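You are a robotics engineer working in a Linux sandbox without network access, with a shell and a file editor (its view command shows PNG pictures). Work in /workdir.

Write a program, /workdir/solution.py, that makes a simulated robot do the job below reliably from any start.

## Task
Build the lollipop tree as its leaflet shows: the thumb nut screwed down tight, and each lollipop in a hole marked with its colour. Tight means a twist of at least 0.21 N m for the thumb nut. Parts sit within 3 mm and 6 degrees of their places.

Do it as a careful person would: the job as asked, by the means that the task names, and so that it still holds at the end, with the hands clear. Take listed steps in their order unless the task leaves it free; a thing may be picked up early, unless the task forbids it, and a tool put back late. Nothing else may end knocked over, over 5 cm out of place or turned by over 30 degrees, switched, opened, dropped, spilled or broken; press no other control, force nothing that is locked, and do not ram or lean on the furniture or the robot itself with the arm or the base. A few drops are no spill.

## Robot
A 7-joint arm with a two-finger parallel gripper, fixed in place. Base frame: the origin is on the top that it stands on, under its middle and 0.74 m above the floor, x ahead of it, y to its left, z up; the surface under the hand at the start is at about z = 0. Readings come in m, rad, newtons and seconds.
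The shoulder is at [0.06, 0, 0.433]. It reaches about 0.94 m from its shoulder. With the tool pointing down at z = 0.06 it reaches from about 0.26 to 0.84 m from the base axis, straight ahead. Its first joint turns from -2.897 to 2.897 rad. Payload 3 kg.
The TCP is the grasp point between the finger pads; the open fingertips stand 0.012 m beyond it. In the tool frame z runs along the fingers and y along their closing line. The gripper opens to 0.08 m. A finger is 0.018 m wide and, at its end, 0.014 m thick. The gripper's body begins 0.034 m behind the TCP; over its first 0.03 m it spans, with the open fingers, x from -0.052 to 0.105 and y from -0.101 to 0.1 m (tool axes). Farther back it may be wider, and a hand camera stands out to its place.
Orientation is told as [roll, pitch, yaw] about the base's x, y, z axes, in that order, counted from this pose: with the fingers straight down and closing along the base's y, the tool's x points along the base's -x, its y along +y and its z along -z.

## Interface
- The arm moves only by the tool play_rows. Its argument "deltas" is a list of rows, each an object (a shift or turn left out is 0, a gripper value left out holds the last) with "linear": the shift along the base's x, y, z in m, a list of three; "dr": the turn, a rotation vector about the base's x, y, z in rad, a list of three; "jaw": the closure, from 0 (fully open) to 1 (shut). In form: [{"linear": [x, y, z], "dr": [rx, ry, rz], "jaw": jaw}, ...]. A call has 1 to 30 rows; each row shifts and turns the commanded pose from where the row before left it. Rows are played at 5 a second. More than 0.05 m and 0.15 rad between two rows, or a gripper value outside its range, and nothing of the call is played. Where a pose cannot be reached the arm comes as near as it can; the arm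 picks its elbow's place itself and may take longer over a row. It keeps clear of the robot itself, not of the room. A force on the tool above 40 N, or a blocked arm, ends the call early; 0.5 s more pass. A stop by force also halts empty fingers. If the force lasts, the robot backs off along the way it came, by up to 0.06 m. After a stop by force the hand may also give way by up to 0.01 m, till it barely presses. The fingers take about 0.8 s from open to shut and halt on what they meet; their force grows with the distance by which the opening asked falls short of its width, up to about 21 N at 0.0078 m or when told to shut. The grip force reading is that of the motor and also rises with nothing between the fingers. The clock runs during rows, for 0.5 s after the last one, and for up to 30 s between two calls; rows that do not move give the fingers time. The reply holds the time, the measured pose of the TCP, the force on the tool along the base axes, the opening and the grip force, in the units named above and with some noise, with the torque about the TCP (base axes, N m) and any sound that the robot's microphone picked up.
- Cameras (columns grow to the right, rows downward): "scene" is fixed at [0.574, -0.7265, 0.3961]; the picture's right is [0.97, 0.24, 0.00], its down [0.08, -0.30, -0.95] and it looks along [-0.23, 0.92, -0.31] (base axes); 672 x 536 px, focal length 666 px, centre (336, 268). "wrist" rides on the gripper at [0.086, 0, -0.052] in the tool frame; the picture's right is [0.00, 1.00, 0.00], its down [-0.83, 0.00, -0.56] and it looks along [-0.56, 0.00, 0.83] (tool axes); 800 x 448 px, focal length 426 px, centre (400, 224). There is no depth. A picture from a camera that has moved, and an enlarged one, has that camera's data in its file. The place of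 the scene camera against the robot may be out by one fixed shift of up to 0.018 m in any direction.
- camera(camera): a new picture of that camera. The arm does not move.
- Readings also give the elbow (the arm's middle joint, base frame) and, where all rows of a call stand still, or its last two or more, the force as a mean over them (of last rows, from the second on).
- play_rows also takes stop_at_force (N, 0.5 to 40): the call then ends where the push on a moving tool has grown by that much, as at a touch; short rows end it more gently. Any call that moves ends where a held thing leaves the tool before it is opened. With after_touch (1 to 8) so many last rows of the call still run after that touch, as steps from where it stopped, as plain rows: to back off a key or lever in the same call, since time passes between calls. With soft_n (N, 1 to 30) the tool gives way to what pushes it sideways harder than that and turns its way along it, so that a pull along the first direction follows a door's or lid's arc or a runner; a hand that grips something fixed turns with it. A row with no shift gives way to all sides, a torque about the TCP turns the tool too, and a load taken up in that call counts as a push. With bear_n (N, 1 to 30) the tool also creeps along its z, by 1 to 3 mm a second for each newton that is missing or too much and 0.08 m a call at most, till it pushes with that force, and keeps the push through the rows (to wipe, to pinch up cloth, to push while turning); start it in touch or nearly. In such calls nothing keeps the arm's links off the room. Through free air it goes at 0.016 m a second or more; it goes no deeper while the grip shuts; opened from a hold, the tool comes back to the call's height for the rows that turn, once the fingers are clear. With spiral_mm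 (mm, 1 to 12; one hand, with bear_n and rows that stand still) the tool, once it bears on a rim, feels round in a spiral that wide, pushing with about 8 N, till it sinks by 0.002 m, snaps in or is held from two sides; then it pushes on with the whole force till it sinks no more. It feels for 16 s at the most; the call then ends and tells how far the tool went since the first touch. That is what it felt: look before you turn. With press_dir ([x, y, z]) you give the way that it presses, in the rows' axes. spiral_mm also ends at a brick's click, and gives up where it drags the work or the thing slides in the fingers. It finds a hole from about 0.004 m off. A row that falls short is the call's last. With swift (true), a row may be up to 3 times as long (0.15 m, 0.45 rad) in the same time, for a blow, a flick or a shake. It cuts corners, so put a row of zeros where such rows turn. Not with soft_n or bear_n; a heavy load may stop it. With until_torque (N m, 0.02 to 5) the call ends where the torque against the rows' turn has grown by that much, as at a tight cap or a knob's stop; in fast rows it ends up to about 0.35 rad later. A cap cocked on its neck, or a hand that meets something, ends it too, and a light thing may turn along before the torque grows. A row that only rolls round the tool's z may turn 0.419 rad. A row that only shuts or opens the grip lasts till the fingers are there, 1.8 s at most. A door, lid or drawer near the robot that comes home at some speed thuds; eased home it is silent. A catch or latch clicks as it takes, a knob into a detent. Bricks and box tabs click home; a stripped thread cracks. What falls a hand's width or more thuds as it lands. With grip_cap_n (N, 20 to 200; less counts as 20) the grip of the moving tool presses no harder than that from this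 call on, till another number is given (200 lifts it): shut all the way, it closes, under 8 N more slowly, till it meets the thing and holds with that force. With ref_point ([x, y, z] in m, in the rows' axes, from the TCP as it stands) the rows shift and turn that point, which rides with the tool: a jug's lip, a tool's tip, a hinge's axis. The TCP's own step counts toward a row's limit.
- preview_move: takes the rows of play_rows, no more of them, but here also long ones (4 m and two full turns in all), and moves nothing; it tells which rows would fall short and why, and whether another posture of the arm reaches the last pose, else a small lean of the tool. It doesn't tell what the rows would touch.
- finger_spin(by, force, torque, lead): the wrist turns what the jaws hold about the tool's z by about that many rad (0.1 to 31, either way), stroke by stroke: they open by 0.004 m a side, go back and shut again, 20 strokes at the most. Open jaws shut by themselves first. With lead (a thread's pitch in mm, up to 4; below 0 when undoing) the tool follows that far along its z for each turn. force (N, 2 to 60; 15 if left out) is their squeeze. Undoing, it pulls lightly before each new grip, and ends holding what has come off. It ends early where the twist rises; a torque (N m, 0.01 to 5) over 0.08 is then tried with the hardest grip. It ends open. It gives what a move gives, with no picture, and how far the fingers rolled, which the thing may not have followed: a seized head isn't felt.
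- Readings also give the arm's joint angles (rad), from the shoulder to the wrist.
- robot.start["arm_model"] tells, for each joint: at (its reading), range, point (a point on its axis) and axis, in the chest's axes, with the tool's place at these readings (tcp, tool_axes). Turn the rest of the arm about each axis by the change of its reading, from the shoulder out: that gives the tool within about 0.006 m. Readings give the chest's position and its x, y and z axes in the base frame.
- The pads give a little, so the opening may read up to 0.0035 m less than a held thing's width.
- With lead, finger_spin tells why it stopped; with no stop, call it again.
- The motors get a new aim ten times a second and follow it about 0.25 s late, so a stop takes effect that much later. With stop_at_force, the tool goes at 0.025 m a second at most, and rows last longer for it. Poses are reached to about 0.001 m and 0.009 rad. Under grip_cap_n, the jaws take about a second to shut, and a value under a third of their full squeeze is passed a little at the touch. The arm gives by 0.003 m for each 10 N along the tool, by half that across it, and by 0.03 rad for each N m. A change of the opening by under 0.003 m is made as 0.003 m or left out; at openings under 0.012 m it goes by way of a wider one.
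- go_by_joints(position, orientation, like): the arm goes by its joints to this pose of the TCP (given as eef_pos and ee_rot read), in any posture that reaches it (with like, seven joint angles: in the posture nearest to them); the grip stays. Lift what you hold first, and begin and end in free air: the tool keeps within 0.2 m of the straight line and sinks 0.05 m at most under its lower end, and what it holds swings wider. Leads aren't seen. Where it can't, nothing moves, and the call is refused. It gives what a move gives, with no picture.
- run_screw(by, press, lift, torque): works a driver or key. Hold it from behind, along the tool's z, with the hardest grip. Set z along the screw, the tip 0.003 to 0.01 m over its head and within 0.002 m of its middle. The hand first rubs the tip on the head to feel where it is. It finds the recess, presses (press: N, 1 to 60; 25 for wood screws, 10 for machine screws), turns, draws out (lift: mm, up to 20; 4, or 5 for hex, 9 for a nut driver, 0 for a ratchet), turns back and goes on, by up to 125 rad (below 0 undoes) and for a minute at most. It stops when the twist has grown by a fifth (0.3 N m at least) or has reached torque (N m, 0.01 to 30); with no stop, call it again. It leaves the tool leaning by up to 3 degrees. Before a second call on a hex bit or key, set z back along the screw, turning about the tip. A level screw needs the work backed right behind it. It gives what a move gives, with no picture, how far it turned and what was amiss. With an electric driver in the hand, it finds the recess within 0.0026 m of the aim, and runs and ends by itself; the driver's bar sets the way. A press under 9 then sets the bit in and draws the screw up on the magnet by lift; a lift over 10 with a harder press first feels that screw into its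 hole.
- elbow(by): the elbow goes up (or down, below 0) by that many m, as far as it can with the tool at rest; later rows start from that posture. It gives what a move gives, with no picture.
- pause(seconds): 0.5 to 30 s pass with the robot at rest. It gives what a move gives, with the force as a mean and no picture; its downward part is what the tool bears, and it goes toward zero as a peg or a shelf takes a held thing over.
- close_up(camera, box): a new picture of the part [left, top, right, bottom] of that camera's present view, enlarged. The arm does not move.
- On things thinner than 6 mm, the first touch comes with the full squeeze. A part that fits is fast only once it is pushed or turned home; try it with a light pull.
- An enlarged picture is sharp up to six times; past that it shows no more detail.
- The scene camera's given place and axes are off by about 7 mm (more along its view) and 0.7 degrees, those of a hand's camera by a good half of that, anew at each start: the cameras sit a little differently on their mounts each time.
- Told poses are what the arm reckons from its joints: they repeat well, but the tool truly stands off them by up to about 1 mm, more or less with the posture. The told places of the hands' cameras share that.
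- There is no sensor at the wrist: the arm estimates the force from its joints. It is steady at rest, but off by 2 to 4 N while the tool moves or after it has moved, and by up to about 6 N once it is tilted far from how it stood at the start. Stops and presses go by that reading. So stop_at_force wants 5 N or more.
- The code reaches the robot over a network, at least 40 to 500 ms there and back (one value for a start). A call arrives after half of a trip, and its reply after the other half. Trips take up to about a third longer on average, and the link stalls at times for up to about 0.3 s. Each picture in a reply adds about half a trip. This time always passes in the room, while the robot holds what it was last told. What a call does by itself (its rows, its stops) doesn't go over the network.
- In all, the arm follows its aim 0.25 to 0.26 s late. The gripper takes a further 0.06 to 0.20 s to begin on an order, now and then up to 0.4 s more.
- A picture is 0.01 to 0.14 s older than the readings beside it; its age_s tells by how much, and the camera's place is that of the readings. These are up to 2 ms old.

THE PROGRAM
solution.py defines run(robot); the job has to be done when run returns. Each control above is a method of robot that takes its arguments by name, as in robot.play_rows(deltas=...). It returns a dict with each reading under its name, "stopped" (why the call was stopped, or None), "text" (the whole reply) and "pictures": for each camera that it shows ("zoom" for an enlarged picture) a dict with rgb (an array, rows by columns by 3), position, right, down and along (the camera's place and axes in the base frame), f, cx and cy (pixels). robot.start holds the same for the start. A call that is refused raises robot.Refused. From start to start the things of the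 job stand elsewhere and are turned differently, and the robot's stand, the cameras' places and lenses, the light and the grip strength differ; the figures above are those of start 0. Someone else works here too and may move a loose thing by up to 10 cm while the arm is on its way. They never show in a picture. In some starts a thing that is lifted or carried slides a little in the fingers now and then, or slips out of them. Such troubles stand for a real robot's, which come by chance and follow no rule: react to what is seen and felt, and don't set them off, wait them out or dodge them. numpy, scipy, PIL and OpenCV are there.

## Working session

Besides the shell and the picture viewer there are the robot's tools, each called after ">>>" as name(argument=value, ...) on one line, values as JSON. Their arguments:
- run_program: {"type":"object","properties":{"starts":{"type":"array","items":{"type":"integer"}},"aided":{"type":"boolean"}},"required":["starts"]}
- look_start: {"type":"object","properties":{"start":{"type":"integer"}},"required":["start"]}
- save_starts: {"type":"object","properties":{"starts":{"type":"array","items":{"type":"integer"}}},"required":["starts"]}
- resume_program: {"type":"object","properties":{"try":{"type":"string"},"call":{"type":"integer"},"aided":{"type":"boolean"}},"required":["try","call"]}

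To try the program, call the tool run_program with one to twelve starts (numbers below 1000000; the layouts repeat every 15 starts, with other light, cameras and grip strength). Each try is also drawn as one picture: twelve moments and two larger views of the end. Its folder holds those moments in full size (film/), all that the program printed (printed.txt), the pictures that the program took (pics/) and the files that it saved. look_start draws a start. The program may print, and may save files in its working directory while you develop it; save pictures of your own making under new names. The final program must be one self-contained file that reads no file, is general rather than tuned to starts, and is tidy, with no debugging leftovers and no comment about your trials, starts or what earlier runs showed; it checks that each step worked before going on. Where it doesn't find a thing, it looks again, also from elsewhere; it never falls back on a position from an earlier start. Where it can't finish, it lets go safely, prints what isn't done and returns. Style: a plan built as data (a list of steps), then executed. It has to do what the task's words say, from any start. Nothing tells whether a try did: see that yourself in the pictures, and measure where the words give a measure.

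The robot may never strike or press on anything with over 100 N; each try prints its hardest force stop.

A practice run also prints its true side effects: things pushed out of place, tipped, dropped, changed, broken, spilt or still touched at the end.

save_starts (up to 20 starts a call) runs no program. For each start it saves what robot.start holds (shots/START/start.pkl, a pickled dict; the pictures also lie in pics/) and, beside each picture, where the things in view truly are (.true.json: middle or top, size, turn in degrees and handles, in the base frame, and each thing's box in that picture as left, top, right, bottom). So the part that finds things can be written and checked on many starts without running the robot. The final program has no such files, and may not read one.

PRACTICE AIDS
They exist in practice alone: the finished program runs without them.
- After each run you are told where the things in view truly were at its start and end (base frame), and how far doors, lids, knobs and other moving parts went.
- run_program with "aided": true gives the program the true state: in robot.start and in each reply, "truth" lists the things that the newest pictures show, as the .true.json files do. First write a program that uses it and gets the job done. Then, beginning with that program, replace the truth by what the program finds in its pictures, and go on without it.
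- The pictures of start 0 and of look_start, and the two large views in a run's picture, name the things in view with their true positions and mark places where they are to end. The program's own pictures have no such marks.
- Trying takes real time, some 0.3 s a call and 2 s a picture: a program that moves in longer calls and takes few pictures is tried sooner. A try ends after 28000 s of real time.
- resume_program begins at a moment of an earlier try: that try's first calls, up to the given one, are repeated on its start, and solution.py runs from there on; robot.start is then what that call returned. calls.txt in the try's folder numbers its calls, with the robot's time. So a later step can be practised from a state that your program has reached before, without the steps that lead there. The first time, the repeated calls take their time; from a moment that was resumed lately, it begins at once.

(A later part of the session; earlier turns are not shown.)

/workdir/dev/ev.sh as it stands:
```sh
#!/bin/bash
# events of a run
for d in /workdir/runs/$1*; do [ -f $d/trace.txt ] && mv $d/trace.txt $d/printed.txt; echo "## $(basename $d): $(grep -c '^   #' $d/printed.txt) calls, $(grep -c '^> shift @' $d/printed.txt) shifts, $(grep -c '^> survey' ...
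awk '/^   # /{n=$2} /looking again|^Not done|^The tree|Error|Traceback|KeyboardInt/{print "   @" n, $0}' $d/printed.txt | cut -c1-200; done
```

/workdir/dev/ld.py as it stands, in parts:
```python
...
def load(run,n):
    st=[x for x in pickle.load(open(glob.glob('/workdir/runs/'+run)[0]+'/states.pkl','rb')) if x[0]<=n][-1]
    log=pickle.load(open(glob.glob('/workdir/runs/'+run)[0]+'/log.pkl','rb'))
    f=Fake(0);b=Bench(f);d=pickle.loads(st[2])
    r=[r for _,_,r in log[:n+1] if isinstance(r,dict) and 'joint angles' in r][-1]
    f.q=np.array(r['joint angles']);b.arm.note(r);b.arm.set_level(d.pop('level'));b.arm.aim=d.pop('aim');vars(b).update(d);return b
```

>>> run_program(starts=[76,79,81,84,87,83])

```text
start 76: the program ran to its end; ended at 1103 s after 513 calls; force stops 0; side effects: none; picture: runs/040_start76/film.png
truly, at the start (base frame, m): lollipop tree foot middle [0.224, -0.268, 0.079], turned -80.0 degrees; large tier middle [0.24, -0.068, 0.03], turned -96.0 degrees; small tier middle [0.037, -0.453, 0.025], turned -178.0 degrees; red lollipop middle [0.245, -0.441, 0.008], turned -35.0 degrees; yellow lollipop middle [0.422, 0.085, 0.008], turned 103.0 degrees; red lollipop middle [0.399, -0.356, 0.008], turned -11.0 degrees; yellow lollipop middle [0.112, -0.628, 0.009], turned -14.0 degrees; red lollipop middle [0.391, -0.222, 0.008], turned 94.0 degrees; yellow lollipop middle [0.424, -0.617, 0.008], turned -67.0 degrees; red lollipop middle [0.509, 0.051, 0.008], turned 54.0 degrees; yellow lollipop middle [0.241, -0.716, 0.008], turned -111.0 degrees; green lollipop middle [0.182, -0.548, 0.008], turned -48.0 degrees; green lollipop middle [0.507, -0.523, 0.009], turned 12.0 degrees; green lollipop middle [0.248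, -0.336, 0.008], turned 87.0 degrees; green lollipop middle [0.287, 0.086, 0.009], turned 158.0 degrees; thumb nut middle [0.187, -0.433, 0.013], turned 22.0 degrees
truly, at the end (base frame, m): lollipop tree foot middle [0.28, -0.324, 0.079], turned -80.0 degrees; large tier middle [0.28, -0.324, 0.065], turned -170.0 degrees; small tier middle [0.28, -0.324, 0.12], turned -170.0 degrees; red lollipop middle [0.358, -0.309, 0.085], turned 44.0 degrees; yellow lollipop middle [0.346, -0.368, 0.085], turned -68.0 degrees; red lollipop middle [0.205, -0.337, 0.085], turned -135.0 degrees; yellow lollipop middle [0.216, -0.281, 0.085], turned 173.0 degrees; red lollipop middle [0.265, -0.247, 0.085], turned 90.0 degrees; yellow lollipop middle [0.324, -0.261, 0.085], turned 52.0 degrees; red lollipop middle [0.294, -0.398, 0.085], turned -113.0 degrees; yellow lollipop middle [0.234, -0.389, 0.085], turned -128.0 degrees; green lollipop middle [0.249, -0.3, 0.145], turned -86.0 degrees; green lollipop middle [0.258, -0.353, 0.145], turned -106.0 degrees; green lollipop middle [0.303, -0.291, 0.145], turned -91.0 degrees; green lollipop middle [0.314, -0.347, 0.145], turned -59.0 degrees; thumb nut middle [0.28, -0.324, 0.158], turned 25.0 degrees
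The tree is built.

start 79: the program ran to its end; ended at 1657 s after 668 calls; force stops 1, the hardest at 46 N; side effects: none; picture: runs/040_start79/film.png
truly, at the start (base frame, m): lollipop tree foot middle [0.385, -0.06, 0.079], turned -135.0 degrees; large tier middle [0.476, 0.154, 0.03], turned -144.0 degrees; small tier middle [0.217, -0.083, 0.025], turned -134.0 degrees; red lollipop middle [0.339, -0.16, 0.008], turned -109.0 degrees; yellow lollipop middle [0.834, -0.035, 0.008], turned -150.0 degrees; red lollipop middle [0.089, -0.371, 0.009], turned -42.0 degrees; yellow lollipop middle [0.51, -0.188, 0.008], turned 69.0 degrees; red lollipop middle [0.312, 0.071, 0.008], turned -175.0 degrees; yellow lollipop middle [0.523, -0.109, 0.008], turned 56.0 degrees; red lollipop middle [0.762, -0.048, 0.008], turned 137.0 degrees; yellow lollipop middle [0.422, -0.224, 0.008], turned -148.0 degrees; green lollipop middle [0.045, -0.165, 0.009], turned -161.0 degrees; green lollipop middle [0.126, -0.217, 0.008], turned -48.0 degrees; green lollipop middle [0.658, -0.032, 0.008], turned -7.0 degrees; thumb nut middle [0.391, -0.482, 0.013], turned -132.0 degrees; long lollipop block middle [0.63, 0.063, 0.014], turned -144.0 degrees
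truly, at the end (base frame, m): lollipop tree foot middle [0.376, -0.064, 0.079], turned -177.0 degrees; large tier middle [0.376, -0.063, 0.065], turned -87.0 degrees; small tier middle [0.376, -0.064, 0.12], turned -178.0 degrees; red lollipop middle [0.297, -0.068, 0.085], turned -165.0 degrees; yellow lollipop middle [0.319, -0.012, 0.085], turned -22.0 degrees; red lollipop middle [0.38, -0.142, 0.085], turned -79.0 degrees; yellow lollipop middle [0.434, -0.114, 0.085], turned -7.0 degrees; red lollipop middle [0.372, 0.012, 0.085], turned 76.0 degrees; yellow lollipop middle [0.324, -0.118, 0.085], turned -127.0 degrees; red lollipop middle [0.454, -0.061, 0.085], turned 1.0 degrees; yellow lollipop middle [0.429, -0.005, 0.085], turned 45.0 degrees; green lollipop middle [0.405, -0.091, 0.145], turned -68.0 degrees; green lollipop middle [0.347, -0.04, 0.145], turned -7.0 degrees; green lollipop middle [0.353, -0.092, 0.145], turned -75.0 degrees; green lollipop middle [0.404, -0.034, 0.145], turned 38.0 degrees; thumb nut middle [0.376, -0.064, 0.158], turned 168.0 degrees
The tree is built.

start 81: the program ran to its end; ended at 1204 s after 534 calls; force stops 0; side effects: none; picture: runs/040_start81/film.png
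truly, at the start (base frame, m): lollipop tree foot middle [0.318, -0.26, 0.079], turned -92.0 degrees; large tier middle [0.227, -0.049, 0.03], turned -95.0 degrees; small tier middle [0.196, -0.4, 0.025], turned 96.0 degrees; red lollipop middle [0.29, -0.485, 0.008], turned 38.0 degrees; yellow lollipop middle [0.308, 0.116, 0.008], turned -26.0 degrees; red lollipop middle [0.488, -0.519, 0.009], turned 72.0 degrees; yellow lollipop middle [0.108, -0.51, 0.008], turned -95.0 degrees; red lollipop middle [0.485, -0.083, 0.008], turned -42.0 degrees; yellow lollipop middle [0.287, -0.627, 0.008], turned -59.0 degrees; red lollipop middle [0.456, -0.247, 0.008], turned 128.0 degrees; yellow lollipop middle [0.58, -0.555, 0.008], turned -79.0 degrees; green lollipop middle [0.175, -0.62, 0.008], turned -1.0 degrees; green lollipop middle [0.414, -0.288, 0.016], turned -40.0 degrees; green lollipop middle [0.221, -0.281, 0.016], turned -148.0 degrees; green lollipop middle [0.418, -0.348, 0.008], turned 43.0 degrees; thumb nut middle [0.477, -0.38, 0.013], turned 53.0 degrees
truly, at the end (base frame, m): lollipop tree foot middle [0.318, -0.322, 0.079], turned -92.0 degrees; large tier middle [0.318, -0.321, 0.065], turned 178.0 degrees; small tier middle [0.318, -0.321, 0.12], turned 89.0 degrees; red lollipop middle [0.239, -0.319, 0.085], turned -179.0 degrees; yellow lollipop middle [0.262, -0.374, 0.085], turned -105.0 degrees; red lollipop middle [0.313, -0.399, 0.085], turned -111.0 degrees; yellow lollipop middle [0.264, -0.263, 0.085], turned 173.0 degrees; red lollipop middle [0.395, -0.323, 0.085], turned -156.0 degrees; yellow lollipop middle [0.372, -0.27, 0.085], turned 37.0 degrees; red lollipop middle [0.32, -0.244, 0.085], turned 52.0 degrees; yellow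 lollipop middle [0.37, -0.379, 0.085], turned -52.0 degrees; green lollipop middle [0.342, -0.349, 0.145], turned -60.0 degrees; green lollipop middle [0.348, -0.296, 0.145], turned -16.0 degrees; green lollipop middle [0.292, -0.345, 0.145], turned -99.0 degrees; green lollipop middle [0.293, -0.293, 0.145], turned -98.0 degrees; thumb nut middle [0.318, -0.322, 0.158], turned 58.0 degrees
The tree is built.

start 84: the program ran to its end; ended at 1335 s after 664 calls; force stops 0; side effects: none; picture: runs/040_start84/film.png
truly, at the start (base frame, m): lollipop tree foot middle [0.303, -0.22, 0.079], turned 81.0 degrees; large tier middle [0.25, -0.03, 0.03], turned -91.0 degrees; small tier middle [0.113, -0.38, 0.025], turned 77.0 degrees; red lollipop middle [0.363, -0.65, 0.008], turned -84.0 degrees; yellow lollipop middle [0.476, 0.134, 0.008], turned 55.0 degrees; red lollipop middle [0.491, -0.396, 0.009], turned -50.0 degrees; yellow lollipop middle [0.479, -0.22, 0.008], turned -36.0 degrees; red lollipop middle [0.094, -0.248, 0.008], turned -175.0 degrees; yellow lollipop middle [0.198, -0.185, 0.008], turned -107.0 degrees; red lollipop middle [0.35, 0.12, 0.009], turned -136.0 degrees; yellow lollipop middle [0.411, -0.323, 0.008], turned -95.0 degrees; green lollipop middle [0.492, -0.451, 0.047], turned -25.0 degrees; green lollipop middle [0.223, -0.585, 0.009], turned -95.0 degrees; green lollipop middle [0.24, -0.332, 0.008], turned -48.0 degrees; green lollipop middle [0.408, -0.264, 0.008], turned -70.0 degrees; thumb nut middle [0.098, -0.524, 0.013], turned -156.0 degrees
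truly, at the end (base frame, m): lollipop tree foot middle [0.353, -0.285, 0.079], turned 81.0 degrees; large tier middle [0.354, -0.285, 0.065], turned 171.0 degrees; small tier middle [0.354, -0.285, 0.12], turned 81.0 degrees; red lollipop middle [0.431, -0.299, 0.085], turned -37.0 degrees; yellow lollipop middle [0.398, -0.349, 0.085], turned -65.0 degrees; red lollipop middle [0.367, -0.207, 0.085], turned -135.0 degrees; yellow lollipop middle [0.416, -0.237, 0.085], turned 67.0 degrees; red lollipop middle [0.277, -0.275, 0.085], turned -150.0 degrees; yellow lollipop middle [0.29, -0.332, 0.085], turned -113.0 degrees; red lollipop middle [0.342, -0.361, 0.085], turned 96.0 degrees; yellow lollipop middle [0.308, -0.223, 0.085], turned 127.0 degrees; green lollipop middle [0.379, -0.316, 0.145], turned -89.0 degrees; green lollipop middle [0.385, -0.265, 0.145], turned 82.0 degrees; green lollipop middle [0.322, -0.31, 0.145], turned -127.0 degrees; green lollipop middle [0.332, -0.252, 0.145], turned 121.0 degrees; thumb nut middle [0.353, -0.285, 0.158], turned -2.0 degrees
The tree is built.

start 87: the program ran to its end; ended at 1387 s after 609 calls; force stops 0; side effects: none; picture: runs/040_start87/film.png
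truly, at the start (base frame, m): lollipop tree foot middle [0.292, -0.161, 0.079], turned -95.0 degrees; large tier middle [0.247, 0.035, 0.03], turned -94.0 degrees; small tier middle [0.112, -0.295, 0.025], turned 31.0 degrees; red lollipop middle [0.188, -0.542, 0.008], turned -92.0 degrees; yellow lollipop middle [0.491, 0.063, 0.008], turned 152.0 degrees; red lollipop middle [0.27, -0.307, 0.008], turned -31.0 degrees; yellow lollipop middle [0.491, -0.314, 0.008], turned -29.0 degrees; red lollipop middle [0.452, -0.083, 0.008], turned 144.0 degrees; yellow lollipop middle [0.425, -0.288, 0.008], turned -105.0 degrees; red lollipop middle [0.486, -0.184, 0.008], turned -66.0 degrees; yellow lollipop middle [0.449, -0.337, 0.008], turned 29.0 degrees; green lollipop middle [0.169, -0.431, 0.008], turned -165.0 degrees; green lollipop middle [0.477, -0.13, 0.008], turned 19.0 degrees; green lollipop middle [0.41, -0.179, 0.008], turned 37.0 degrees; green lollipop middle [0.383, 0.217, 0.009], turned -142.0 degrees; thumb nut middle [0.482, -0.472, 0.013], turned -169.0 degrees
truly, at the end (base frame, m): lollipop tree foot middle [0.36, -0.222, 0.079], turned -110.0 degrees; large tier middle [0.36, -0.222, 0.065], turned -110.0 degrees; small tier middle [0.36, -0.222, 0.12], turned 70.0 degrees; red lollipop middle [0.388, -0.148, 0.085], turned 55.0 degrees; yellow lollipop middle [0.392, -0.294, 0.085], turned -25.0 degrees; red lollipop middle [0.434, -0.25, 0.085], turned -61.0 degrees; yellow lollipop middle [0.288, -0.255, 0.085], turned -142.0 degrees; red lollipop middle [0.334, -0.294, 0.085], turned -113.0 degrees; yellow lollipop middle [0.328, -0.15, 0.085], turned 105.0 degrees; red lollipop middle [0.286, -0.197, 0.085], turned -157.0 degrees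; yellow lollipop middle [0.431, -0.188, 0.085], turned 37.0 degrees; green lollipop middle [0.397, -0.207, 0.145], turned 0.0 degrees; green lollipop middle [0.342, -0.189, 0.145], turned -113.0 degrees; green lollipop middle [0.324, -0.24, 0.145], turned -135.0 degrees; green lollipop middle [0.374, -0.258, 0.145], turned 106.0 degrees; thumb nut middle [0.36, -0.222, 0.158], turned -146.0 degrees
The tree is built.

start 83: the program ran to its end; ended at 1184 s after 513 calls; force stops 0; side effects: none; picture: runs/040_start83/film.png
truly, at the start (base frame, m): lollipop tree foot middle [0.408, -0.03, 0.079], turned -49.0 degrees; large tier middle [0.257, 0.131, 0.03], turned -58.0 degrees; small tier middle [0.483, -0.198, 0.025], turned 135.0 degrees; red lollipop middle [0.525, 0.054, 0.008], turned 112.0 degrees; yellow lollipop middle [0.151, 0.36, 0.008], turned 96.0 degrees; red lollipop middle [0.332, -0.173, 0.008], turned -117.0 degrees; yellow lollipop middle [0.523, 0.107, 0.008], turned -7.0 degrees; red lollipop middle [0.394, 0.412, 0.008], turned 154.0 degrees; yellow lollipop middle [0.829, -0.08, 0.008], turned 1.0 degrees; red lollipop middle [0.208, 0.307, 0.008], turned 75.0 degrees; yellow lollipop middle [0.693, -0.003, 0.008], turned 35.0 degrees; green lollipop middle [0.615, 0.048, 0.008], turned 92.0 degrees; green lollipop middle [0.763, -0.244, 0.009], turned -127.0 degrees; green lollipop middle [0.557, -0.141, 0.009], turned -62.0 degrees; green lollipop middle [0.478, 0.184, 0.009], turned 40.0 degrees; thumb nut middle [0.548, -0.367, 0.013], turned 77.0 degrees
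truly, at the end (base frame, m): lollipop tree foot middle [0.407, -0.031, 0.079], turned -48.0 degrees; large tier middle [0.407, -0.031, 0.065], turned -49.0 degrees; small tier middle [0.407, -0.03, 0.12], turned 132.0 degrees; red lollipop middle [0.348, -0.084, 0.085], turned -114.0 degrees; yellow lollipop middle [0.486, -0.035, 0.085], turned 15.0 degrees; red lollipop middle [0.356, 0.03, 0.085], turned 120.0 degrees; yellow lollipop middle [0.328, -0.026, 0.085], turned -137.0 degrees; red lollipop middle [0.458, -0.091, 0.085], turned -46.0 degrees; yellow lollipop middle [0.413, 0.049, 0.085], turned 89.0 degrees; red lollipop middle [0.465, 0.023, 0.085], turned 60.0 degrees; yellow lollipop middle [0.4, -0.108, 0.085], turned -143.0 degrees; green lollipop middle [0.447, -0.033, 0.145], turned -23.0 degrees; green lollipop middle [0.407, -0.069, 0.145], turned -44.0 degrees; green lollipop middle [0.411, 0.01, 0.145], turned 82.0 degrees; green lollipop middle [0.368, -0.028, 0.145], turned 72.0 degrees; thumb nut middle [0.407, -0.031, 0.158], turned 148.0 degrees
The tree is built.
```

```bash
cd /workdir; dev/ev.sh 040
```

```text
## 040_start76: 513 calls, 6 shifts, 2 surveys, 4 misses
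   @513 The tree is built.
## 040_start79: 668 calls, 10 shifts, 5 surveys, 9 misses
   @202 the thumb nut screwed down: the large tier is not where it was; looking again
   @237 the thumb nut screwed down: the large tier is not where it was; looking again
   @266 the thumb nut screwed down: the large tier is not where it was; looking again
   @668 The tree is built.
## 040_start81: 534 calls, 9 shifts, 3 surveys, 3 misses
   @360 red lollipop 4 in its hole: the red lollipop is not where it was; looking again
   @534 The tree is built.
## 040_start83: 513 calls, 6 shifts, 3 surveys, 5 misses
   @79 room round the foot: the green lollipop is not where it was; looking again
   @513 The tree is built.
## 040_start84: 664 calls, 8 shifts, 6 surveys, 14 misses
   @51 room round the foot: there is no way to get there; looking again
   @172 room round the foot: the red lollipop is not where it was; looking again
   @439 red lollipop 1 in its hole: the red lollipop is not where it was; looking again
   @560 yellow lollipop 1 in its hole: the hand was stopped on its way out; looking again
   @664 The tree is built.
## 040_start87: 609 calls, 8 shifts, 4 surveys, 6 misses
   @175 the large tier on the post: the hand was stopped on its way out; looking again
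   @337 green lollipop 4 in its hole: the green lollipop is not where it was; looking again
   @609 The tree is built.
```

```bash
cd /workdir/dev; cat at.sh; ./at.sh 040_start79 176 203 190; echo ....; ./at.sh 040_start79 228 238 190;  echo ....; ./at.sh 040_start79 258 266 190; echo ...;  ./at.sh 040_start79 288 300 190
```

```text
#!/bin/bash
# lines of a run between two calls
awk -v a=$2 -v b=$3 '/^   # /{n=$2} n>=a && n<=b' /workdir/runs/$1/printed.txt | sed -e 's/; the commanded pose now.*//' -e "s/'stop_at_force'/saf/" -e 's/play_rows//' -e 's/the force on the tool changed by as much as was asked/touch/' | cut -c1-${4:-170}
   # 176 camera
> look_again @176 nut [0.5234 0.1849 0.    ] yaw0.0 tilt0.0
< look_again nut [0.5242 0.1846 0.    ] yaw0.0 tilt0.0 0.0s
   # 177  {saf: 8, 'rows': 3} t393 [0.5242 0.1853 0.0172] F [-0.1  0.1 -0.5] g 0.0516 
< approach nut [0.5242 0.1846 0.    ] yaw0.0 tilt0.0 0.1s
   # 178  {'rows': 1, 'jaw': 1.0} t394 [0.5241 0.1852 0.017 ] F [ 0.  -0.1 -0.5] g 0.0305 
   # 179  {'rows': 5} t396 [0.5238 0.1846 0.0968] F [ 0.4 -0.2 -1.2] g 0.0305 
> carry @179
   # 180 go_by_joints {} t399 [ 0.5395 -0.0344  0.2972] F [0.3 1.5 0.2] g 0.0302 
   # 181 go_by_joints {} t400 [ 0.3846 -0.0599  0.2039] F [ 1.3 -0.5  0. ] g 0.0302 
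< carry nut [ 0.3853 -0.0598  0.145 ] c1.0 gap52 a179 f0 off[ 0  0 16] legs1/1 0.5s
   # 182 camera
> follow_tree @182 small tier [ 0.3853 -0.0598  0.095 ] yaw45.2 tilt0.0
> look_again @182 small tier [ 0.3853 -0.0598  0.095 ] yaw45.2 tilt0.0 0.006 ; 0.003 ; 0.0015
< look_again small tier [ 0.3852 -0.0594  0.0952] yaw45.1 tilt0.0 0.1s
< follow_tree small tier [ 0.3852 -0.0594  0.0952] yaw45.1 tilt0.0 0.1s
   # 183  {saf: 8, 'rows': 1} t403 [ 0.3851 -0.0592  0.1811] F [-0.1  0.2  0.6] g 0.0302 
> press_down @183 [ 0.3852 -0.0593  0.1611] 0.002
   # 184  {saf: 6, 'rows': 13} t405 [ 0.3857 -0.0591  0.1748] F [ 0.2 -0.6  1.2] g 0.0302 stopped in row 5: touch
< press_down 0.0128 0.0s
> feel_for_post @184
   # 185  {'bear_n': 10, 'spiral_mm': 4, 'press_dir': [0, 0, -1], 'rows': 5} t408 [ 0.3856 -0.0606  0.1695] F [ 1.9 -0.1  0.8] g 0.0302 the tool went since the first touch: [-0.0002, -0.0016
> spin_nut @185
   # 186  {'rows': 1} t409 [ 0.3856 -0.0606  0.1695] F [1.7 0.  0.4] g 0.0302 
   # 187 finger_spin {'by': 15.600000000000001, 'force': 15, 'torque': 0.15, 'lead': 1.25} t417 [ 0.3816 -0.0614  0.1682] F [-2.3 -3.7 -0.7] g 0.0302 stopped: the force on the tool passed it
   # 188  {'rows': 1, 'jaw': 0.45} t419 [ 0.3822 -0.0614  0.168 ] F [-0.3  0.2  0.4] g 0.0443 
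   # 189  {'rows': 17} t422 [ 0.3817 -0.0605  0.1683] F [0.7 0.9 0.9] g 0.0443 out of reach, approached as far as the arm can: row 6 (row 6: joint 7 at its end (1 is at the shoulder); short 
   # 190 finger_spin {'by': 15.600000000000001, 'force': 15, 'torque': 0.15, 'lead': 1.25} t483 [ 0.3805 -0.0622  0.1618] F [ 0.2 -0.1  1.2] g 0.0475 fingers rolled: 15.359 | strokes: 6
   # 191  {'rows': 1, 'jaw': 0.45} t485 [ 0.3805 -0.0623  0.1618] F [ 0.2 -0.1  1.2] g 0.0443 
   # 192  {'rows': 15} t487 [ 0.3809 -0.0616  0.1628] F [ 0.5 -0.2  0. ] g 0.0443 out of reach, approached as far as the arm can: row 5 (row 5: joint 7 at its end (1 is at the shoulder); sho
   # 193 finger_spin {'by': 15.600000000000001, 'force': 15, 'torque': 0.15, 'lead': 1.25} t548 [ 0.3799 -0.0624  0.1591] F [ 0.5 -0.5  0.1] g 0.0478 fingers rolled: 15.359 | strokes: 6
   # 194  {'rows': 1, 'jaw': 0.45} t549 [ 0.3799 -0.0624  0.1591] F [ 0.5 -0.5  0.1] g 0.044 
   # 195  {'rows': 15} t551 [ 0.3804 -0.0626  0.1593] F [ 0.7 -0.2  1.1] g 0.044 out of reach, approached as far as the arm can: row 5 (row 5: joint 7 at its end (1 is at the shoulder); shor
   # 196 finger_spin {'by': 15.600000000000001, 'force': 15, 'torque': 0.15, 'lead': 1.25} t575 [ 0.3801 -0.0623  0.1589] F [-0.9 -0.4  0.5] g 0.0483 fingers rolled: 1.99 | strokes: 3 | stop
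   # 197  {'rows': 1, 'jaw': 0.45} t577 [ 0.3801 -0.0622  0.1589] F [-0.8 -0.4  0.5] g 0.0443 
   # 198  {'rows': 27} t581 [ 0.38   -0.062   0.1587] F [1.6 0.3 1. ] g 0.0443 out of reach, approached as far as the arm can: row 16 (row 16: joint 7 at its end (1 is at the shoulder); shor
   # 199 finger_spin {'by': 1.3, 'force': 60, 'torque': 0.3, 'lead': 1.25} t613 [ 0.3791 -0.0609  0.159 ] F [-0.2 -0.1  1.5] g 0.0483 fingers rolled: 0.716 | strokes: 3 | stopped: the twist 
   # 200  {'rows': 1, 'jaw': 0.45} t614 [ 0.3791 -0.0608  0.159 ] F [-0.2 -0.1  1.5] g 0.0443 
   # 201  {'rows': 4} t615 [ 0.3787 -0.0609  0.2194] F [-0.8 -0.8  0.2] g 0.0443 
< spin_nut True 0.2s
   # 202 camera
> follow_tree @202 large tier [ 0.3852 -0.0594  0.035 ] yaw45.1 tilt0.0
> look_again @202 large tier [ 0.3852 -0.0594  0.035 ] yaw45.1 tilt0.0 0.006 ; 0.003 ; 0.0015
the thumb nut screwed down: the large tier is not where it was; looking again
===== the parts found @202
> abandon @202
> survey @202
   # 203 go_by_joints {} t622 [ 0.4318 -0.1483  0.2848] F [ 0.1  0.  -0.1] g 0.0443 
....
   # 228 finger_spin {'by': 1.3, 'force': 60, 'torque': 0.3, 'lead': 1.25} t710 [ 0.3783 -0.0619  0.1603] F [0.1 0.  0. ] g 0.0473 fingers rolled: 1.292 | strokes: 3
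   # 229  {'rows': 1, 'jaw': 0.45} t711 [ 0.3783 -0.0619  0.1602] F [0.1 0.  0.1] g 0.0443 
   # 230  {'rows': 7} t714 [ 0.3783 -0.0613  0.1611] F [ 0.2 -0.1  0.1] g 0.0443 
   # 231 finger_spin {'by': 1.3, 'force': 60, 'torque': 0.3, 'lead': 1.25} t748 [ 0.3768 -0.063   0.1623] F [ 0.7  0.3 -0.4] g 0.0478 fingers rolled: 1.292 | strokes: 4
   # 232  {'rows': 1, 'jaw': 0.45} t749 [ 0.3768 -0.063   0.1623] F [ 0.7  0.3 -0.4] g 0.0437 
   # 233  {'rows': 5} t751 [ 0.3766 -0.0628  0.1623] F [0.8 1.2 0.7] g 0.0437 
   # 234 finger_spin {'by': 1.3, 'force': 60, 'torque': 0.26, 'lead': 1.25} t764 [ 0.3757 -0.0625  0.1616] F [ 1.1  0.1 -0.3] g 0.0473 fingers rolled: 0.0 | strokes: 2 | stopped: the twist a
   # 235  {'rows': 1, 'jaw': 0.45} t766 [ 0.3757 -0.0625  0.1616] F [ 1.1  0.1 -0.3] g 0.0443 
   # 236  {'rows': 4} t767 [ 0.3756 -0.0626  0.2225] F [0.  0.3 0.7] g 0.0443 
< spin_nut True 0.1s
   # 237 camera
> follow_tree @237 large tier [ 0.3787 -0.0608  0.035 ] yaw-56.4 tilt0.0
> look_again @237 large tier [ 0.3787 -0.0608  0.035 ] yaw-56.4 tilt0.0 0.006 ; 0.003 ; 0.0015
the thumb nut screwed down: the large tier is not where it was; looking again
===== the parts found @237
> abandon @237
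> survey @237
   # 238 go_by_joints {} t770 [ 0.5161 -0.1517  0.3238] F [0.4 1.3 0. ] g 0.0443 
....
   # 258  {saf: 8, 'rows': 5} t814 [ 0.3768 -0.0646  0.1602] F [0.4 0.  0.3] g 0.0524 
< approach nut [ 0.3767 -0.0638  0.1436] yaw0.0 tilt0.0 0.4s
> spin_nut @258
   # 259  {'rows': 1} t815 [ 0.3767 -0.0647  0.1604] F [0.5 0.  0.3] g 0.0524 
   # 260 finger_spin {'by': 15.600000000000001, 'force': 15, 'torque': 0.15, 'lead': 1.25} t845 [ 0.3766 -0.0633  0.1608] F [ 0.9 -0.3 -0.4] g 0.0475 fingers rolled: 0.768 | strokes: 4 | sto
   # 261  {'rows': 1, 'jaw': 0.45} t846 [ 0.3766 -0.0633  0.1608] F [ 1.  -0.3 -0.4] g 0.0443 
   # 262  {'rows': 20} t851 [ 0.3768 -0.0633  0.1606] F [ 0.4 -0.2 -0.2] g 0.0443 
   # 263 finger_spin {'by': 1.3, 'force': 60, 'torque': 0.3, 'lead': 1.25} t864 [ 0.376  -0.0636  0.1599] F [ 0.5 -0.4 -0.3] g 0.0473 fingers rolled: 0.035 | strokes: 2 | stopped: the twist 
   # 264  {'rows': 1, 'jaw': 0.45} t865 [ 0.376  -0.0636  0.1599] F [ 0.6 -0.4 -0.2] g 0.0443 
   # 265  {'rows': 4} t867 [ 0.3759 -0.064   0.2208] F [ 0.9 -1.3 -0.8] g 0.0443 
< spin_nut True 0.0s
   # 266 camera
> follow_tree @266 large tier [ 0.3767 -0.0635  0.035 ] yaw-78.1 tilt0.0
> look_again @266 large tier [ 0.3767 -0.0635  0.035 ] yaw-78.1 tilt0.0 0.006 ; 0.003 ; 0.0015
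the thumb nut screwed down: the large tier is not where it was; looking again
===== the parts found @266
> abandon @266
> survey @266
...
   # 288  {'rows': 1} t916 [ 0.3756 -0.0633  0.1612] F [-0.6 -0.1  1. ] g 0.0524 
   # 289 finger_spin {'by': 15.600000000000001, 'force': 15, 'torque': 0.15, 'lead': 1.25} t928 [ 0.3757 -0.0635  0.1597] F [ 0.5 -0.4  0.1] g 0.0475 fingers rolled: 0.017 | strokes: 2 | sto
   # 290  {'rows': 1, 'jaw': 0.45} t929 [ 0.3757 -0.0635  0.1597] F [ 0.5 -0.4  0. ] g 0.0443 
   # 291  {'rows': 2} t930 [ 0.3758 -0.0634  0.1597] F [0.5 0.  0.1] g 0.0443 
   # 292 finger_spin {'by': 1.3, 'force': 60, 'torque': 0.3, 'lead': 1.25} t944 [ 0.3756 -0.0638  0.1596] F [ 0.  -0.3  0.5] g 0.0473 fingers rolled: 0.14 | strokes: 2 | stopped: the twist a
   # 293  {'rows': 1, 'jaw': 0.45} t945 [ 0.3757 -0.0638  0.1596] F [-0.1 -0.3  0.5] g 0.0443 
   # 294  {'rows': 4} t947 [ 0.3758 -0.0642  0.2197] F [ 1.3  0.1 -0.9] g 0.0443 
< spin_nut True 0.0s
   # 295 camera
> follow_tree @295 large tier [ 0.3758 -0.0632  0.035 ] yaw-86.1 tilt0.0
> look_again @295 large tier [ 0.3758 -0.0632  0.035 ] yaw-86.1 tilt0.0 0.006 ; 0.003 ; 0.0015
< look_again large tier [ 0.3754 -0.063   0.0351] yaw-87.5 tilt0.0 0.1s
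< follow_tree large tier [ 0.3754 -0.063   0.0351] yaw-87.5 tilt0.0 0.1s
> follow_tree @295 small tier [ 0.3757 -0.0634  0.095 ] yaw-87.6 tilt0.0
> look_again @295 small tier [ 0.3757 -0.0634  0.095 ] yaw-87.6 tilt0.0 0.006 ; 0.003 ; 0.0015
< look_again small tier [ 0.3756 -0.0634  0.0951] yaw-87.5 tilt0.0 0.1s
< follow_tree small tier [ 0.3756 -0.0634  0.0951] yaw-87.5 tilt0.0 0.1s
> look_again @295 nut [ 0.3753 -0.063   0.145 ] yaw-1.2 tilt0.0 0.01 ; 0.006 ; 0.003 ; 0.0015
< look_again nut [ 0.3753 -0.063   0.1434] yaw-1.2 tilt0.0 0.0s
===== green lollipop 1 in its hole @295
> pick_for_planting @295 green
< pick_for_planting green [0.2704 0.0393 0.0129] c3.6 gap36 a34 f-24 off[-3  0  5] legs1/1 2.3s
> take @295 green [0.2704 0.0393 0.0129] c3.6 gap36 a34 f-24 off[-3  0  5] legs1/1
> approach @295 green [0.2704 0.0393 0.0129] c3.6 gap36 a34 f-24 off[-3  0  5] legs1/1
   # 296  {'rows': 1, 'jaw': 0.55} t951 [ 0.3758 -0.0642  0.2195] F [ 1.3  0.1 -0.9] g 0.0362 
   # 297 go_by_joints {} t954 [0.5304 0.0087 0.2146] F [ 0.9  0.2 -0.2] g 0.0362 
   # 298 go_by_joints {} t957 [0.4461 0.2097 0.202 ] F [ 1.4 -0.8 -0.1] g 0.0362 
   # 299 go_by_joints {} t960 [0.2784 0.0898 0.0681] F [ 0.2 -1.3  1.5] g 0.0362 
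   # 300 camera
> look_again @300 green [0.2704 0.0393 0.0129]>[ 0.169 -0.976 -0.138]
< look_again green [0.2707 0.0401 0.0129]>[ 0.17  -0.976 -0.138] 0.1s
```

```bash
cd /workdir/dev; ./at.sh 040_start84 550 563 200; echo ....; ./at.sh 040_start87 165 182 200
```

```text
   # 550 go_by_joints {} t1144 [ 0.3604 -0.1532  0.2032] F [-4.2  3.4 -1.2] g 0.0249 
   # 551 go_by_joints REFUSED it found no way there; nothing moved
   # 552  {'rows': 4} t1147 [ 0.3069 -0.2217  0.2052] F [-4.2  2.6 -1.2] g 0.0249 
< carry yellow [ 0.3084 -0.2235  0.119 ] c0.7 gap42 a54 f0 off[0 0 2] legs1/2 0.9s
   # 553 camera
   # 554  {saf: 8, 'rows': 3} t1151 [ 0.3073 -0.2215  0.1472] F [-5.   2.  -0.5] g 0.0249 
   # 555 camera
> find_held_lollipop @555 yellow [-0.0004  0.0002  0.0023]>[ 0.816 -0.     0.578]
< find_held_lollipop yellow [-0.0003  0.0003  0.0024]>[0.815 0.002 0.58 ] 0.3s
> follow_tree @555 large tier [ 0.3537 -0.2858  0.035 ] yaw-9.0 tilt0.0
> look_again @555 large tier [ 0.3537 -0.2858  0.035 ] yaw-9.0 tilt0.0 0.006 ; 0.003 ; 0.0015
< look_again large tier [ 0.3539 -0.2852  0.0352] yaw-8.9 tilt0.0 0.1s
< follow_tree large tier [ 0.3539 -0.2852  0.0352] yaw-8.9 tilt0.0 0.1s
> put_tip_in @555 [ 0.3085 -0.223   0.0547]
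   # 556  {'rows': 1} t1152 [ 0.3066 -0.2217  0.1441] F [-5.   1.5 -0.6] g 0.0249 
   # 557  {'rows': 1} t1153 [ 0.3073 -0.221   0.1423] F [-4.9  1.6 -1. ] g 0.0249 
> press_down @557 [ 0.3073 -0.221   0.1203] 0.0015
   # 558  {saf: 10, 'rows': 18} t1157 [ 0.3071 -0.2208  0.1205] F [-5.4  1.7  0.5] g 0.0249 stopped in row 17: touch
< press_down -0.0007 0.0s
< put_tip_in True 0.1s
> let_go @558 yellow [ 0.3084 -0.2235  0.119 ] c0.7 gap42 a54 f0 off[0 0 2] legs1/2 yellow [ 0.3085 -0.223   0.1192]>[ 0.  0. -1.]
   # 559  {'rows': 1, 'jaw': 0.47} t1158 [ 0.3071 -0.2208  0.1204] F [-5.3  0.8 -0.3] g 0.0418 
   # 560  {'rows': 4} t1160 [ 0.2895 -0.179   0.1533] F [-5.6  2.3  0.3] g 0.0418 out of reach, approached as far as the arm can: row 4 (row 4: joint 4 at its end (1 is at the shoulder); short by 0.01
yellow lollipop 1 in its hole: the hand was stopped on its way out; looking again
===== the parts found @560
   # 561  {'rows': 1} t1161 [ 0.2891 -0.1755  0.1547] F [-5.4  2.4 -0.1] g 0.0418 out of reach, approached as far as the arm can: row 1 (row 1: joint 3, 4 at its end (1 is at the shoulder); short by 0
> abandon @561
> survey @561
   # 562 go_by_joints {} t1164 [0.3918 0.0033 0.1606] F [-5.   1.4 -0.6] g 0.0418 
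   # 563 go_by_joints {} t1166 [ 0.4209 -0.2221  0.2574] F [-4.5  1.8 -1.1] g 0.0418 
....
   # 165 camera
> look_again @165 yellow [ 0.415  -0.6125  0.0129]>[ 0.858 -0.495 -0.137] 0.01 ; 0.006 ; 0.003 ; 0.0015
< look_again yellow [ 0.4156 -0.6126  0.0129]>[ 0.862 -0.488 -0.137] 0.0s
===== room round the foot @165
===== the foot within reach @165
> measure_post @165
   # 166 go_by_joints {} t384 [ 0.3753 -0.2613  0.2395] F [ 3.3 -1.1  3.7] g 0.0424 
   # 167 camera
> look_again @167 foot [ 0.3604 -0.2219  0.    ] yaw-20.0 tilt0.0 0.01 ; 0.006 ; 0.003 ; 0.0015
< look_again foot [ 0.3603 -0.2221  0.    ] yaw-20.0 tilt0.0 0.1s
   # 168 close_up
> find_post @168 foot [ 0.3603 -0.2221  0.    ] yaw-20.0 tilt0.0
< find_post post [ 0.3602 -0.2218  0.    ] yaw-20.2 tilt0.0 0.0s
> better_site @168
===== the large tier on the post @168
> take @168 large tier [0.2469 0.0347 0.    ] c0.4 gap60 a116 f0 off[-43   0  21] legs1/2
> approach @168 large tier [0.2469 0.0347 0.    ] c0.4 gap60 a116 f0 off[-43   0  21] legs1/2
   # 169  {'rows': 1, 'jaw': 0.25} t390 [ 0.375  -0.2612  0.2393] F [ 3.2 -1.3  3.9] g 0.0604 
   # 170 go_by_joints {} t392 [0.3092 0.0309 0.2188] F [ 1.4 -0.9  1. ] g 0.0604 
   # 171 go_by_joints {} t394 [0.3097 0.0306 0.079 ] F [-0.1 -1.5  0.3] g 0.0604 
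   # 172 camera
> look_again @172 large tier [0.2469 0.0347 0.    ] yaw-4.3 tilt0.0
< look_again large tier [0.2465 0.0349 0.    ] yaw-4.2 tilt0.0 0.1s
   # 173  {saf: 8, 'rows': 3} t398 [0.2467 0.0351 0.0482] F [ 1.7 -1.4  0.7] g 0.0604 
< approach large tier [0.2465 0.0349 0.    ] yaw-4.2 tilt0.0 0.5s
   # 174  {'rows': 1, 'jaw': 1.0} t400 [0.2465 0.035  0.0481] F [ 2.7 -2.4  2.1] g 0.0352 
   # 175  {'rows': 8} t402 [0.3095 0.0301 0.1252] F [-1.  -1.6  2.6] g 0.0 stopped in row 7: the held thing left the tool; the commanded pose is now the measured one
the large tier on the post: the hand was stopped on its way out; looking again
===== the parts found @175
   # 176  {'rows': 2} t403 [0.3092 0.0301 0.1488] F [-1.9 -1.9  1.8] g 0.0 
> abandon @176
   # 177  {'rows': 7} t406 [0.3091 0.0304 0.3095] F [ 1.3 -2.4  1.2] g 0.0 
> survey @177
   # 178 go_by_joints {} t409 [0.2305 0.1686 0.3427] F [-2.   0.3 -0.7] g 0.0 
   # 179 camera
   # 180 go_by_joints {} t412 [0.415  0.1538 0.3789] F [-0.1  0.1 -0.6] g 0.0 
   # 181 go_by_joints {} t413 [0.4705 0.1681 0.3475] F [-2.2  0.6 -0.5] g 0.0 
   # 182 camera
```

```bash
cd /workdir/dev; cat > j3.py <<'EOF'
import pickle,sys,numpy as np
sys.path.insert(0,'/workdir/dev')
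import main as M
np.set_printoptions(precision=3,suppress=True,linewidth=200)
log=pickle.load(open('/workdir/runs/%s/log.pkl'%sys.argv[1],'rb'))
for i in range(int(sys.argv[2]),int(sys.argv[3])+1):
    n,k,r=log[i]
    if isinstance(r,dict) and 'joint angles' in r:
        print(i,n,np.array(r['joint angles']),np.array(r['ee_rot']),np.array(r['moment']))
        if n=='finger_spin' or 'spiral_mm' in k: print('     ',[l for l in r['text'].split('\n') if not l.startswith(('chest','elbow','joint','clock','eef_pos','ee_rot','ft_force','moment','finger_gap','grip_force'))])
EOF
python3 j3.py 040_start79 183 201;python3 j3.py 040_start79 222 235; grep -h "finger_spin" ../runs/039*/printed.txt ../runs/040*/printed.txt | sed -e 's/.*finger_spin//' -e "s/'lead': 1.25//" | cut -c1-230 | awk '{print}' | grep "'force': 60"
```

```text
183 play_rows [-0.12   0.009 -0.059  2.932 -0.014  0.201 -2.08 ] [0.001 0.003 1.913] [-0.03 -0.28  0.07]
184 play_rows [-0.12   0.038 -0.059  2.927 -0.009  0.176 -2.084] [0.001 0.003 1.913] [-0.14 -0.07 -0.02]
185 play_rows [-0.126  0.063 -0.056  2.923  0.002  0.154 -2.094] [0.001 0.003 1.913] [-0.05 -0.02 -0.13]
      ['mean force: [-0.75, -1.72, 7.11]', 'the tool went since the first touch: [-0.0002, -0.0016, -0.0053]', 'stopped in row 5: it sank and bears again, or is held from two sides; the commanded pose is now the measured one']
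186 play_rows [-0.126  0.063 -0.056  2.923  0.002  0.155 -2.094] [0.001 0.003 1.913] [-0.04 -0.02 -0.14]
187 finger_spin [ 0.988  0.161 -0.986  2.894  0.689  0.206  2.059] [ 0.003 -0.002 -2.73 ] [-0.02 -0.09 -0.21]
      ['stops so far: 1, the hardest at 46 N', 'stopped: the force on the tool passed its limit at 46 N (the readings are from after the stop); the commanded pose is now the measured one', 'fingers rolled: 3.944', 'strokes: 2']
188 play_rows [ 0.974  0.161 -0.972  2.89   0.703  0.204  2.051] [ 0.002  0.002 -2.733] [-0.27 -0.15 -0.01]
189 play_rows [ 1.604  1.101 -1.375  2.793  1.576  1.061  2.079] [ 0.005 -0.001  3.065] [-0.19 -0.14 -0.07]
190 finger_spin [ 1.197  0.335 -1.114  2.833  1.121  0.342  1.883] [-0.007  0.005 -2.871] [-0.05 -0.25 -0.02]
      ['mean force: [0.2, -0.18, 0.96]', 'stops so far: 1, the hardest at 46 N', 'fingers rolled: 15.359', 'strokes: 6']
191 play_rows [ 1.199  0.335 -1.114  2.833  1.121  0.342  1.883] [-0.007  0.004 -2.871] [-0.05 -0.26 -0.01]
192 play_rows [ 1.58   1.073 -1.353  2.789  1.592  1.031  2.077] [-0.002  0.004  3.046] [-0.11 -0.05 -0.05]
193 finger_spin [ 1.107  0.302 -1.014  2.84   1.107  0.274  1.927] [ 0.012  0.011 -2.9  ] [-0.05 -0.04  0.02]
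      ['mean force: [0.84, -0.49, -0.6]', 'stops so far: 1, the hardest at 46 N', 'fingers rolled: 15.359', 'strokes: 6']
194 play_rows [ 1.107  0.302 -1.014  2.84   1.107  0.274  1.927] [ 0.012  0.011 -2.9  ] [-0.06 -0.06  0.  ]
195 play_rows [ 1.529  0.918 -1.319  2.789  1.546  0.871  2.073] [0.003 0.009 3.04 ] [-0.1  -0.05 -0.05]
196 finger_spin [ 1.421  0.648 -1.258  2.796  1.407  0.613  0.571] [ 0.005 -0.007 -1.705] [ 0.05 -0.08 -0.07]
      ['mean force: [-0.9, -0.37, 0.55]', 'stops so far: 1, the hardest at 46 N', 'fingers rolled: 1.99', 'strokes: 3', 'stopped: the twist at the wrist rose to the torque asked for']
197 play_rows [ 1.421  0.648 -1.257  2.796  1.407  0.613  0.571] [ 0.005 -0.007 -1.705] [ 0.05 -0.08 -0.05]
198 play_rows [ 1.555  1.004 -1.328  2.789  1.578  0.951  2.07 ] [0.007 0.004 3.049] [ 0.07  0.03 -0.02]
199 finger_spin [ 1.513  0.857 -1.312  2.791  1.51   0.82   0.709] [ 0.    -0.002 -1.864] [-0.04 -0.23 -0.15]
      ['mean force: [-0.41, 0.1, 1.57]', 'stops so far: 1, the hardest at 46 N', 'fingers rolled: 0.716', 'strokes: 3', 'stopped: the twist at the wrist rose to the torque asked for']
200 play_rows [ 1.513  0.857 -1.312  2.791  1.51   0.82   0.709] [ 0.    -0.002 -1.864] [-0.04 -0.23 -0.16]
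201 play_rows [ 1.737  0.873 -1.623  2.847  1.283  0.92   0.833] [ 0.    -0.002 -1.864] [ 0.04 -0.28 -0.1 ]
223 play_rows [-0.623  0.426  0.569  2.429  2.555 -0.408  1.321] [-0.003  0.     2.272] [-0.14 -0.26 -0.12]
224 play_rows [-0.621  0.426  0.569  2.429  2.553 -0.407  1.323] [-0.003  0.     2.272] [-0.18 -0.22 -0.08]
225 finger_spin [-0.625  0.429  0.571  2.426  2.553 -0.414  1.318] [ 0.    -0.004  2.276] [-0.06 -0.05 -0.18]
      ['mean force: [-0.47, -0.16, -0.36]', 'stops so far: 1, the hardest at 46 N', 'fingers rolled: 0.017', 'strokes: 2', 'stopped: the twist at the wrist rose to the torque asked for']
226 play_rows [-0.625  0.429  0.571  2.426  2.553 -0.414  1.318] [ 0.    -0.004  2.276] [-0.05 -0.04 -0.18]
227 play_rows [-0.625  0.429  0.571  2.426  2.553 -0.414  1.318] [ 0.    -0.004  2.276] [-0.05 -0.05 -0.16]
228 finger_spin [-0.461  0.396  0.37   2.409  2.742 -0.382  1.778] [-0.004  0.007  1.618] [ 0.03 -0.22 -0.08]
      ['mean force: [0.07, -0.44, 0.06]', 'stops so far: 1, the hardest at 46 N', 'fingers rolled: 1.292', 'strokes: 3']
229 play_rows [-0.461  0.396  0.37   2.409  2.742 -0.382  1.778] [-0.004  0.007  1.618] [ 0.03 -0.22 -0.1 ]
230 play_rows [-0.623  0.422  0.567  2.431  2.559 -0.408  1.316] [-0.001  0.     2.274] [-0.03 -0.12 -0.15]
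231 finger_spin [-0.548  0.403  0.459  2.416  2.688 -0.398  1.583] [ 0.    -0.003  1.86 ] [-0.01  0.01 -0.26]
      ['mean force: [0.94, 0.23, -0.65]', 'stops so far: 1, the hardest at 46 N', 'fingers rolled: 1.292', 'strokes: 4']
232 play_rows [-0.548  0.403  0.459  2.416  2.688 -0.398  1.583] [-0.002 -0.003  1.86 ] [ 0.   -0.01 -0.26]
233 play_rows [-0.621  0.415  0.564  2.436  2.562 -0.408  1.312] [0.    0.001 2.27 ] [-0.22 -0.05  0.  ]
234 finger_spin [-0.623  0.415  0.565  2.438  2.559 -0.408  1.304] [0.001 0.002 2.285] [-0.11 -0.09 -0.08]
      ['mean force: [1.11, 0.17, -0.26]', 'stops so far: 1, the hardest at 46 N', 'fingers rolled: 0.0', 'strokes: 2', 'stopped: the twist at the wrist rose to the torque asked for']
235 play_rows [-0.623  0.415  0.565  2.438  2.559 -0.408  1.304] [0.001 0.002 2.285] [-0.15 -0.09 -0.08]
 {'by': 1.3, 'force': 60, 'torque': 0.3, } t578 [ 0.303  -0.2837  0.1594] F [-1.5 -1.6  0.3] g 0.0474 fingers rolled: 0.035 | strokes: 2 | stopped: the twist at the wrist rose to the torque asked for
 {'by': 1.3, 'force': 60, 'torque': 0.3, } t582 [ 0.4367 -0.1596  0.1601] F [ 0.2 -1.4  1.3] g 0.0473 fingers rolled: 0.035 | strokes: 2 | stopped: the twist at the wrist rose to the torque asked for
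 {'by': 1.3, 'force': 60, 'torque': 0.3, } t508 [0.455  0.0035 0.1603] F [-0.4  0.5  1. ] g 0.0471 fingers rolled: 0.017 | strokes: 2 | stopped: the twist at the wrist rose to the torque asked for
 {'by': 1.3, 'force': 60, 'torque': 0.3, } t570 [0.4542 0.0905 0.161 ] F [-1.9 -1.1  0.4] g 0.047 fingers rolled: 0.192 | strokes: 2 | stopped: the twist at the wrist rose to the torque asked for
 {'by': 1.3, 'force': 60, 'torque': 0.3, } t536 [ 0.4078 -0.0309  0.1653] F [-1.  -2.5  0.3] g 0.0476 fingers rolled: 0.017 | strokes: 2 | stopped: the twist at the wrist rose to the torque asked for
 {'by': 1.3, 'force': 60, 'torque': 0.3, } t782 [0.4885 0.0313 0.161 ] F [-0.5  1.8 -1.1] g 0.0471 fingers rolled: 0.017 | strokes: 2 | stopped: the twist at the wrist rose to the torque asked for
 {'by': 1.3, 'force': 60, 'torque': 0.3, } t651 [ 0.3279 -0.3331  0.1612] F [ 1.   0.4 -0.7] g 0.047 fingers rolled: 0.017 | strokes: 2 | stopped: the twist at the wrist rose to the torque asked for
 {'by': 1.3, 'force': 60, 'torque': 0.3, } t544 [ 0.2803 -0.3236  0.166 ] F [2.4 0.7 0.9] g 0.047 fingers rolled: 0.017 | strokes: 2 | stopped: the twist at the wrist rose to the torque asked for
 {'by': 1.3, 'force': 60, 'torque': 0.3, } t613 [ 0.3791 -0.0609  0.159 ] F [-0.2 -0.1  1.5] g 0.0483 fingers rolled: 0.716 | strokes: 3 | stopped: the twist at the wrist rose to the torque asked for
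 {'by': 1.3, 'force': 60, 'torque': 0.3, } t710 [ 0.3783 -0.0619  0.1603] F [0.1 0.  0. ] g 0.0473 fingers rolled: 1.292 | strokes: 3
 {'by': 1.3, 'force': 60, 'torque': 0.3, } t748 [ 0.3768 -0.063   0.1623] F [ 0.7  0.3 -0.4] g 0.0478 fingers rolled: 1.292 | strokes: 4
 {'by': 1.3, 'force': 60, 'torque': 0.26, } t764 [ 0.3757 -0.0625  0.1616] F [ 1.1  0.1 -0.3] g 0.0473 fingers rolled: 0.0 | strokes: 2 | stopped: the twist at the wrist rose to the torque asked for
 {'by': 1.3, 'force': 60, 'torque': 0.3, } t864 [ 0.376  -0.0636  0.1599] F [ 0.5 -0.4 -0.3] g 0.0473 fingers rolled: 0.035 | strokes: 2 | stopped: the twist at the wrist rose to the torque asked for
 {'by': 1.3, 'force': 60, 'torque': 0.3, } t944 [ 0.3756 -0.0638  0.1596] F [ 0.  -0.3  0.5] g 0.0473 fingers rolled: 0.14 | strokes: 2 | stopped: the twist at the wrist rose to the torque asked for
 {'by': 1.3, 'force': 60, 'torque': 0.3, } t527 [ 0.3173 -0.3215  0.1664] F [ 0.5 -2.2  0.3] g 0.0471 fingers rolled: 0.035 | strokes: 2 | stopped: the twist at the wrist rose to the torque asked for
 {'by': 1.3, 'force': 60, 'torque': 0.3, } t539 [ 0.4072 -0.0295  0.1615] F [ 0.  -0.5  0.7] g 0.0476 fingers rolled: 0.035 | strokes: 2 | stopped: the twist at the wrist rose to the torque asked for
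 {'by': 1.3, 'force': 60, 'torque': 0.3, } t747 [ 0.3533 -0.2854  0.1589] F [-2.  -0.7  0. ] g 0.047 fingers rolled: 0.192 | strokes: 2 | stopped: the twist at the wrist rose to the torque asked for
 {'by': 1.3, 'force': 60, 'torque': 0.3, } t728 [ 0.3602 -0.2218  0.1585] F [0.  0.9 0.8] g 0.0473 fingers rolled: 0.192 | strokes: 2 | stopped: the twist at the wrist rose to the torque asked for
```

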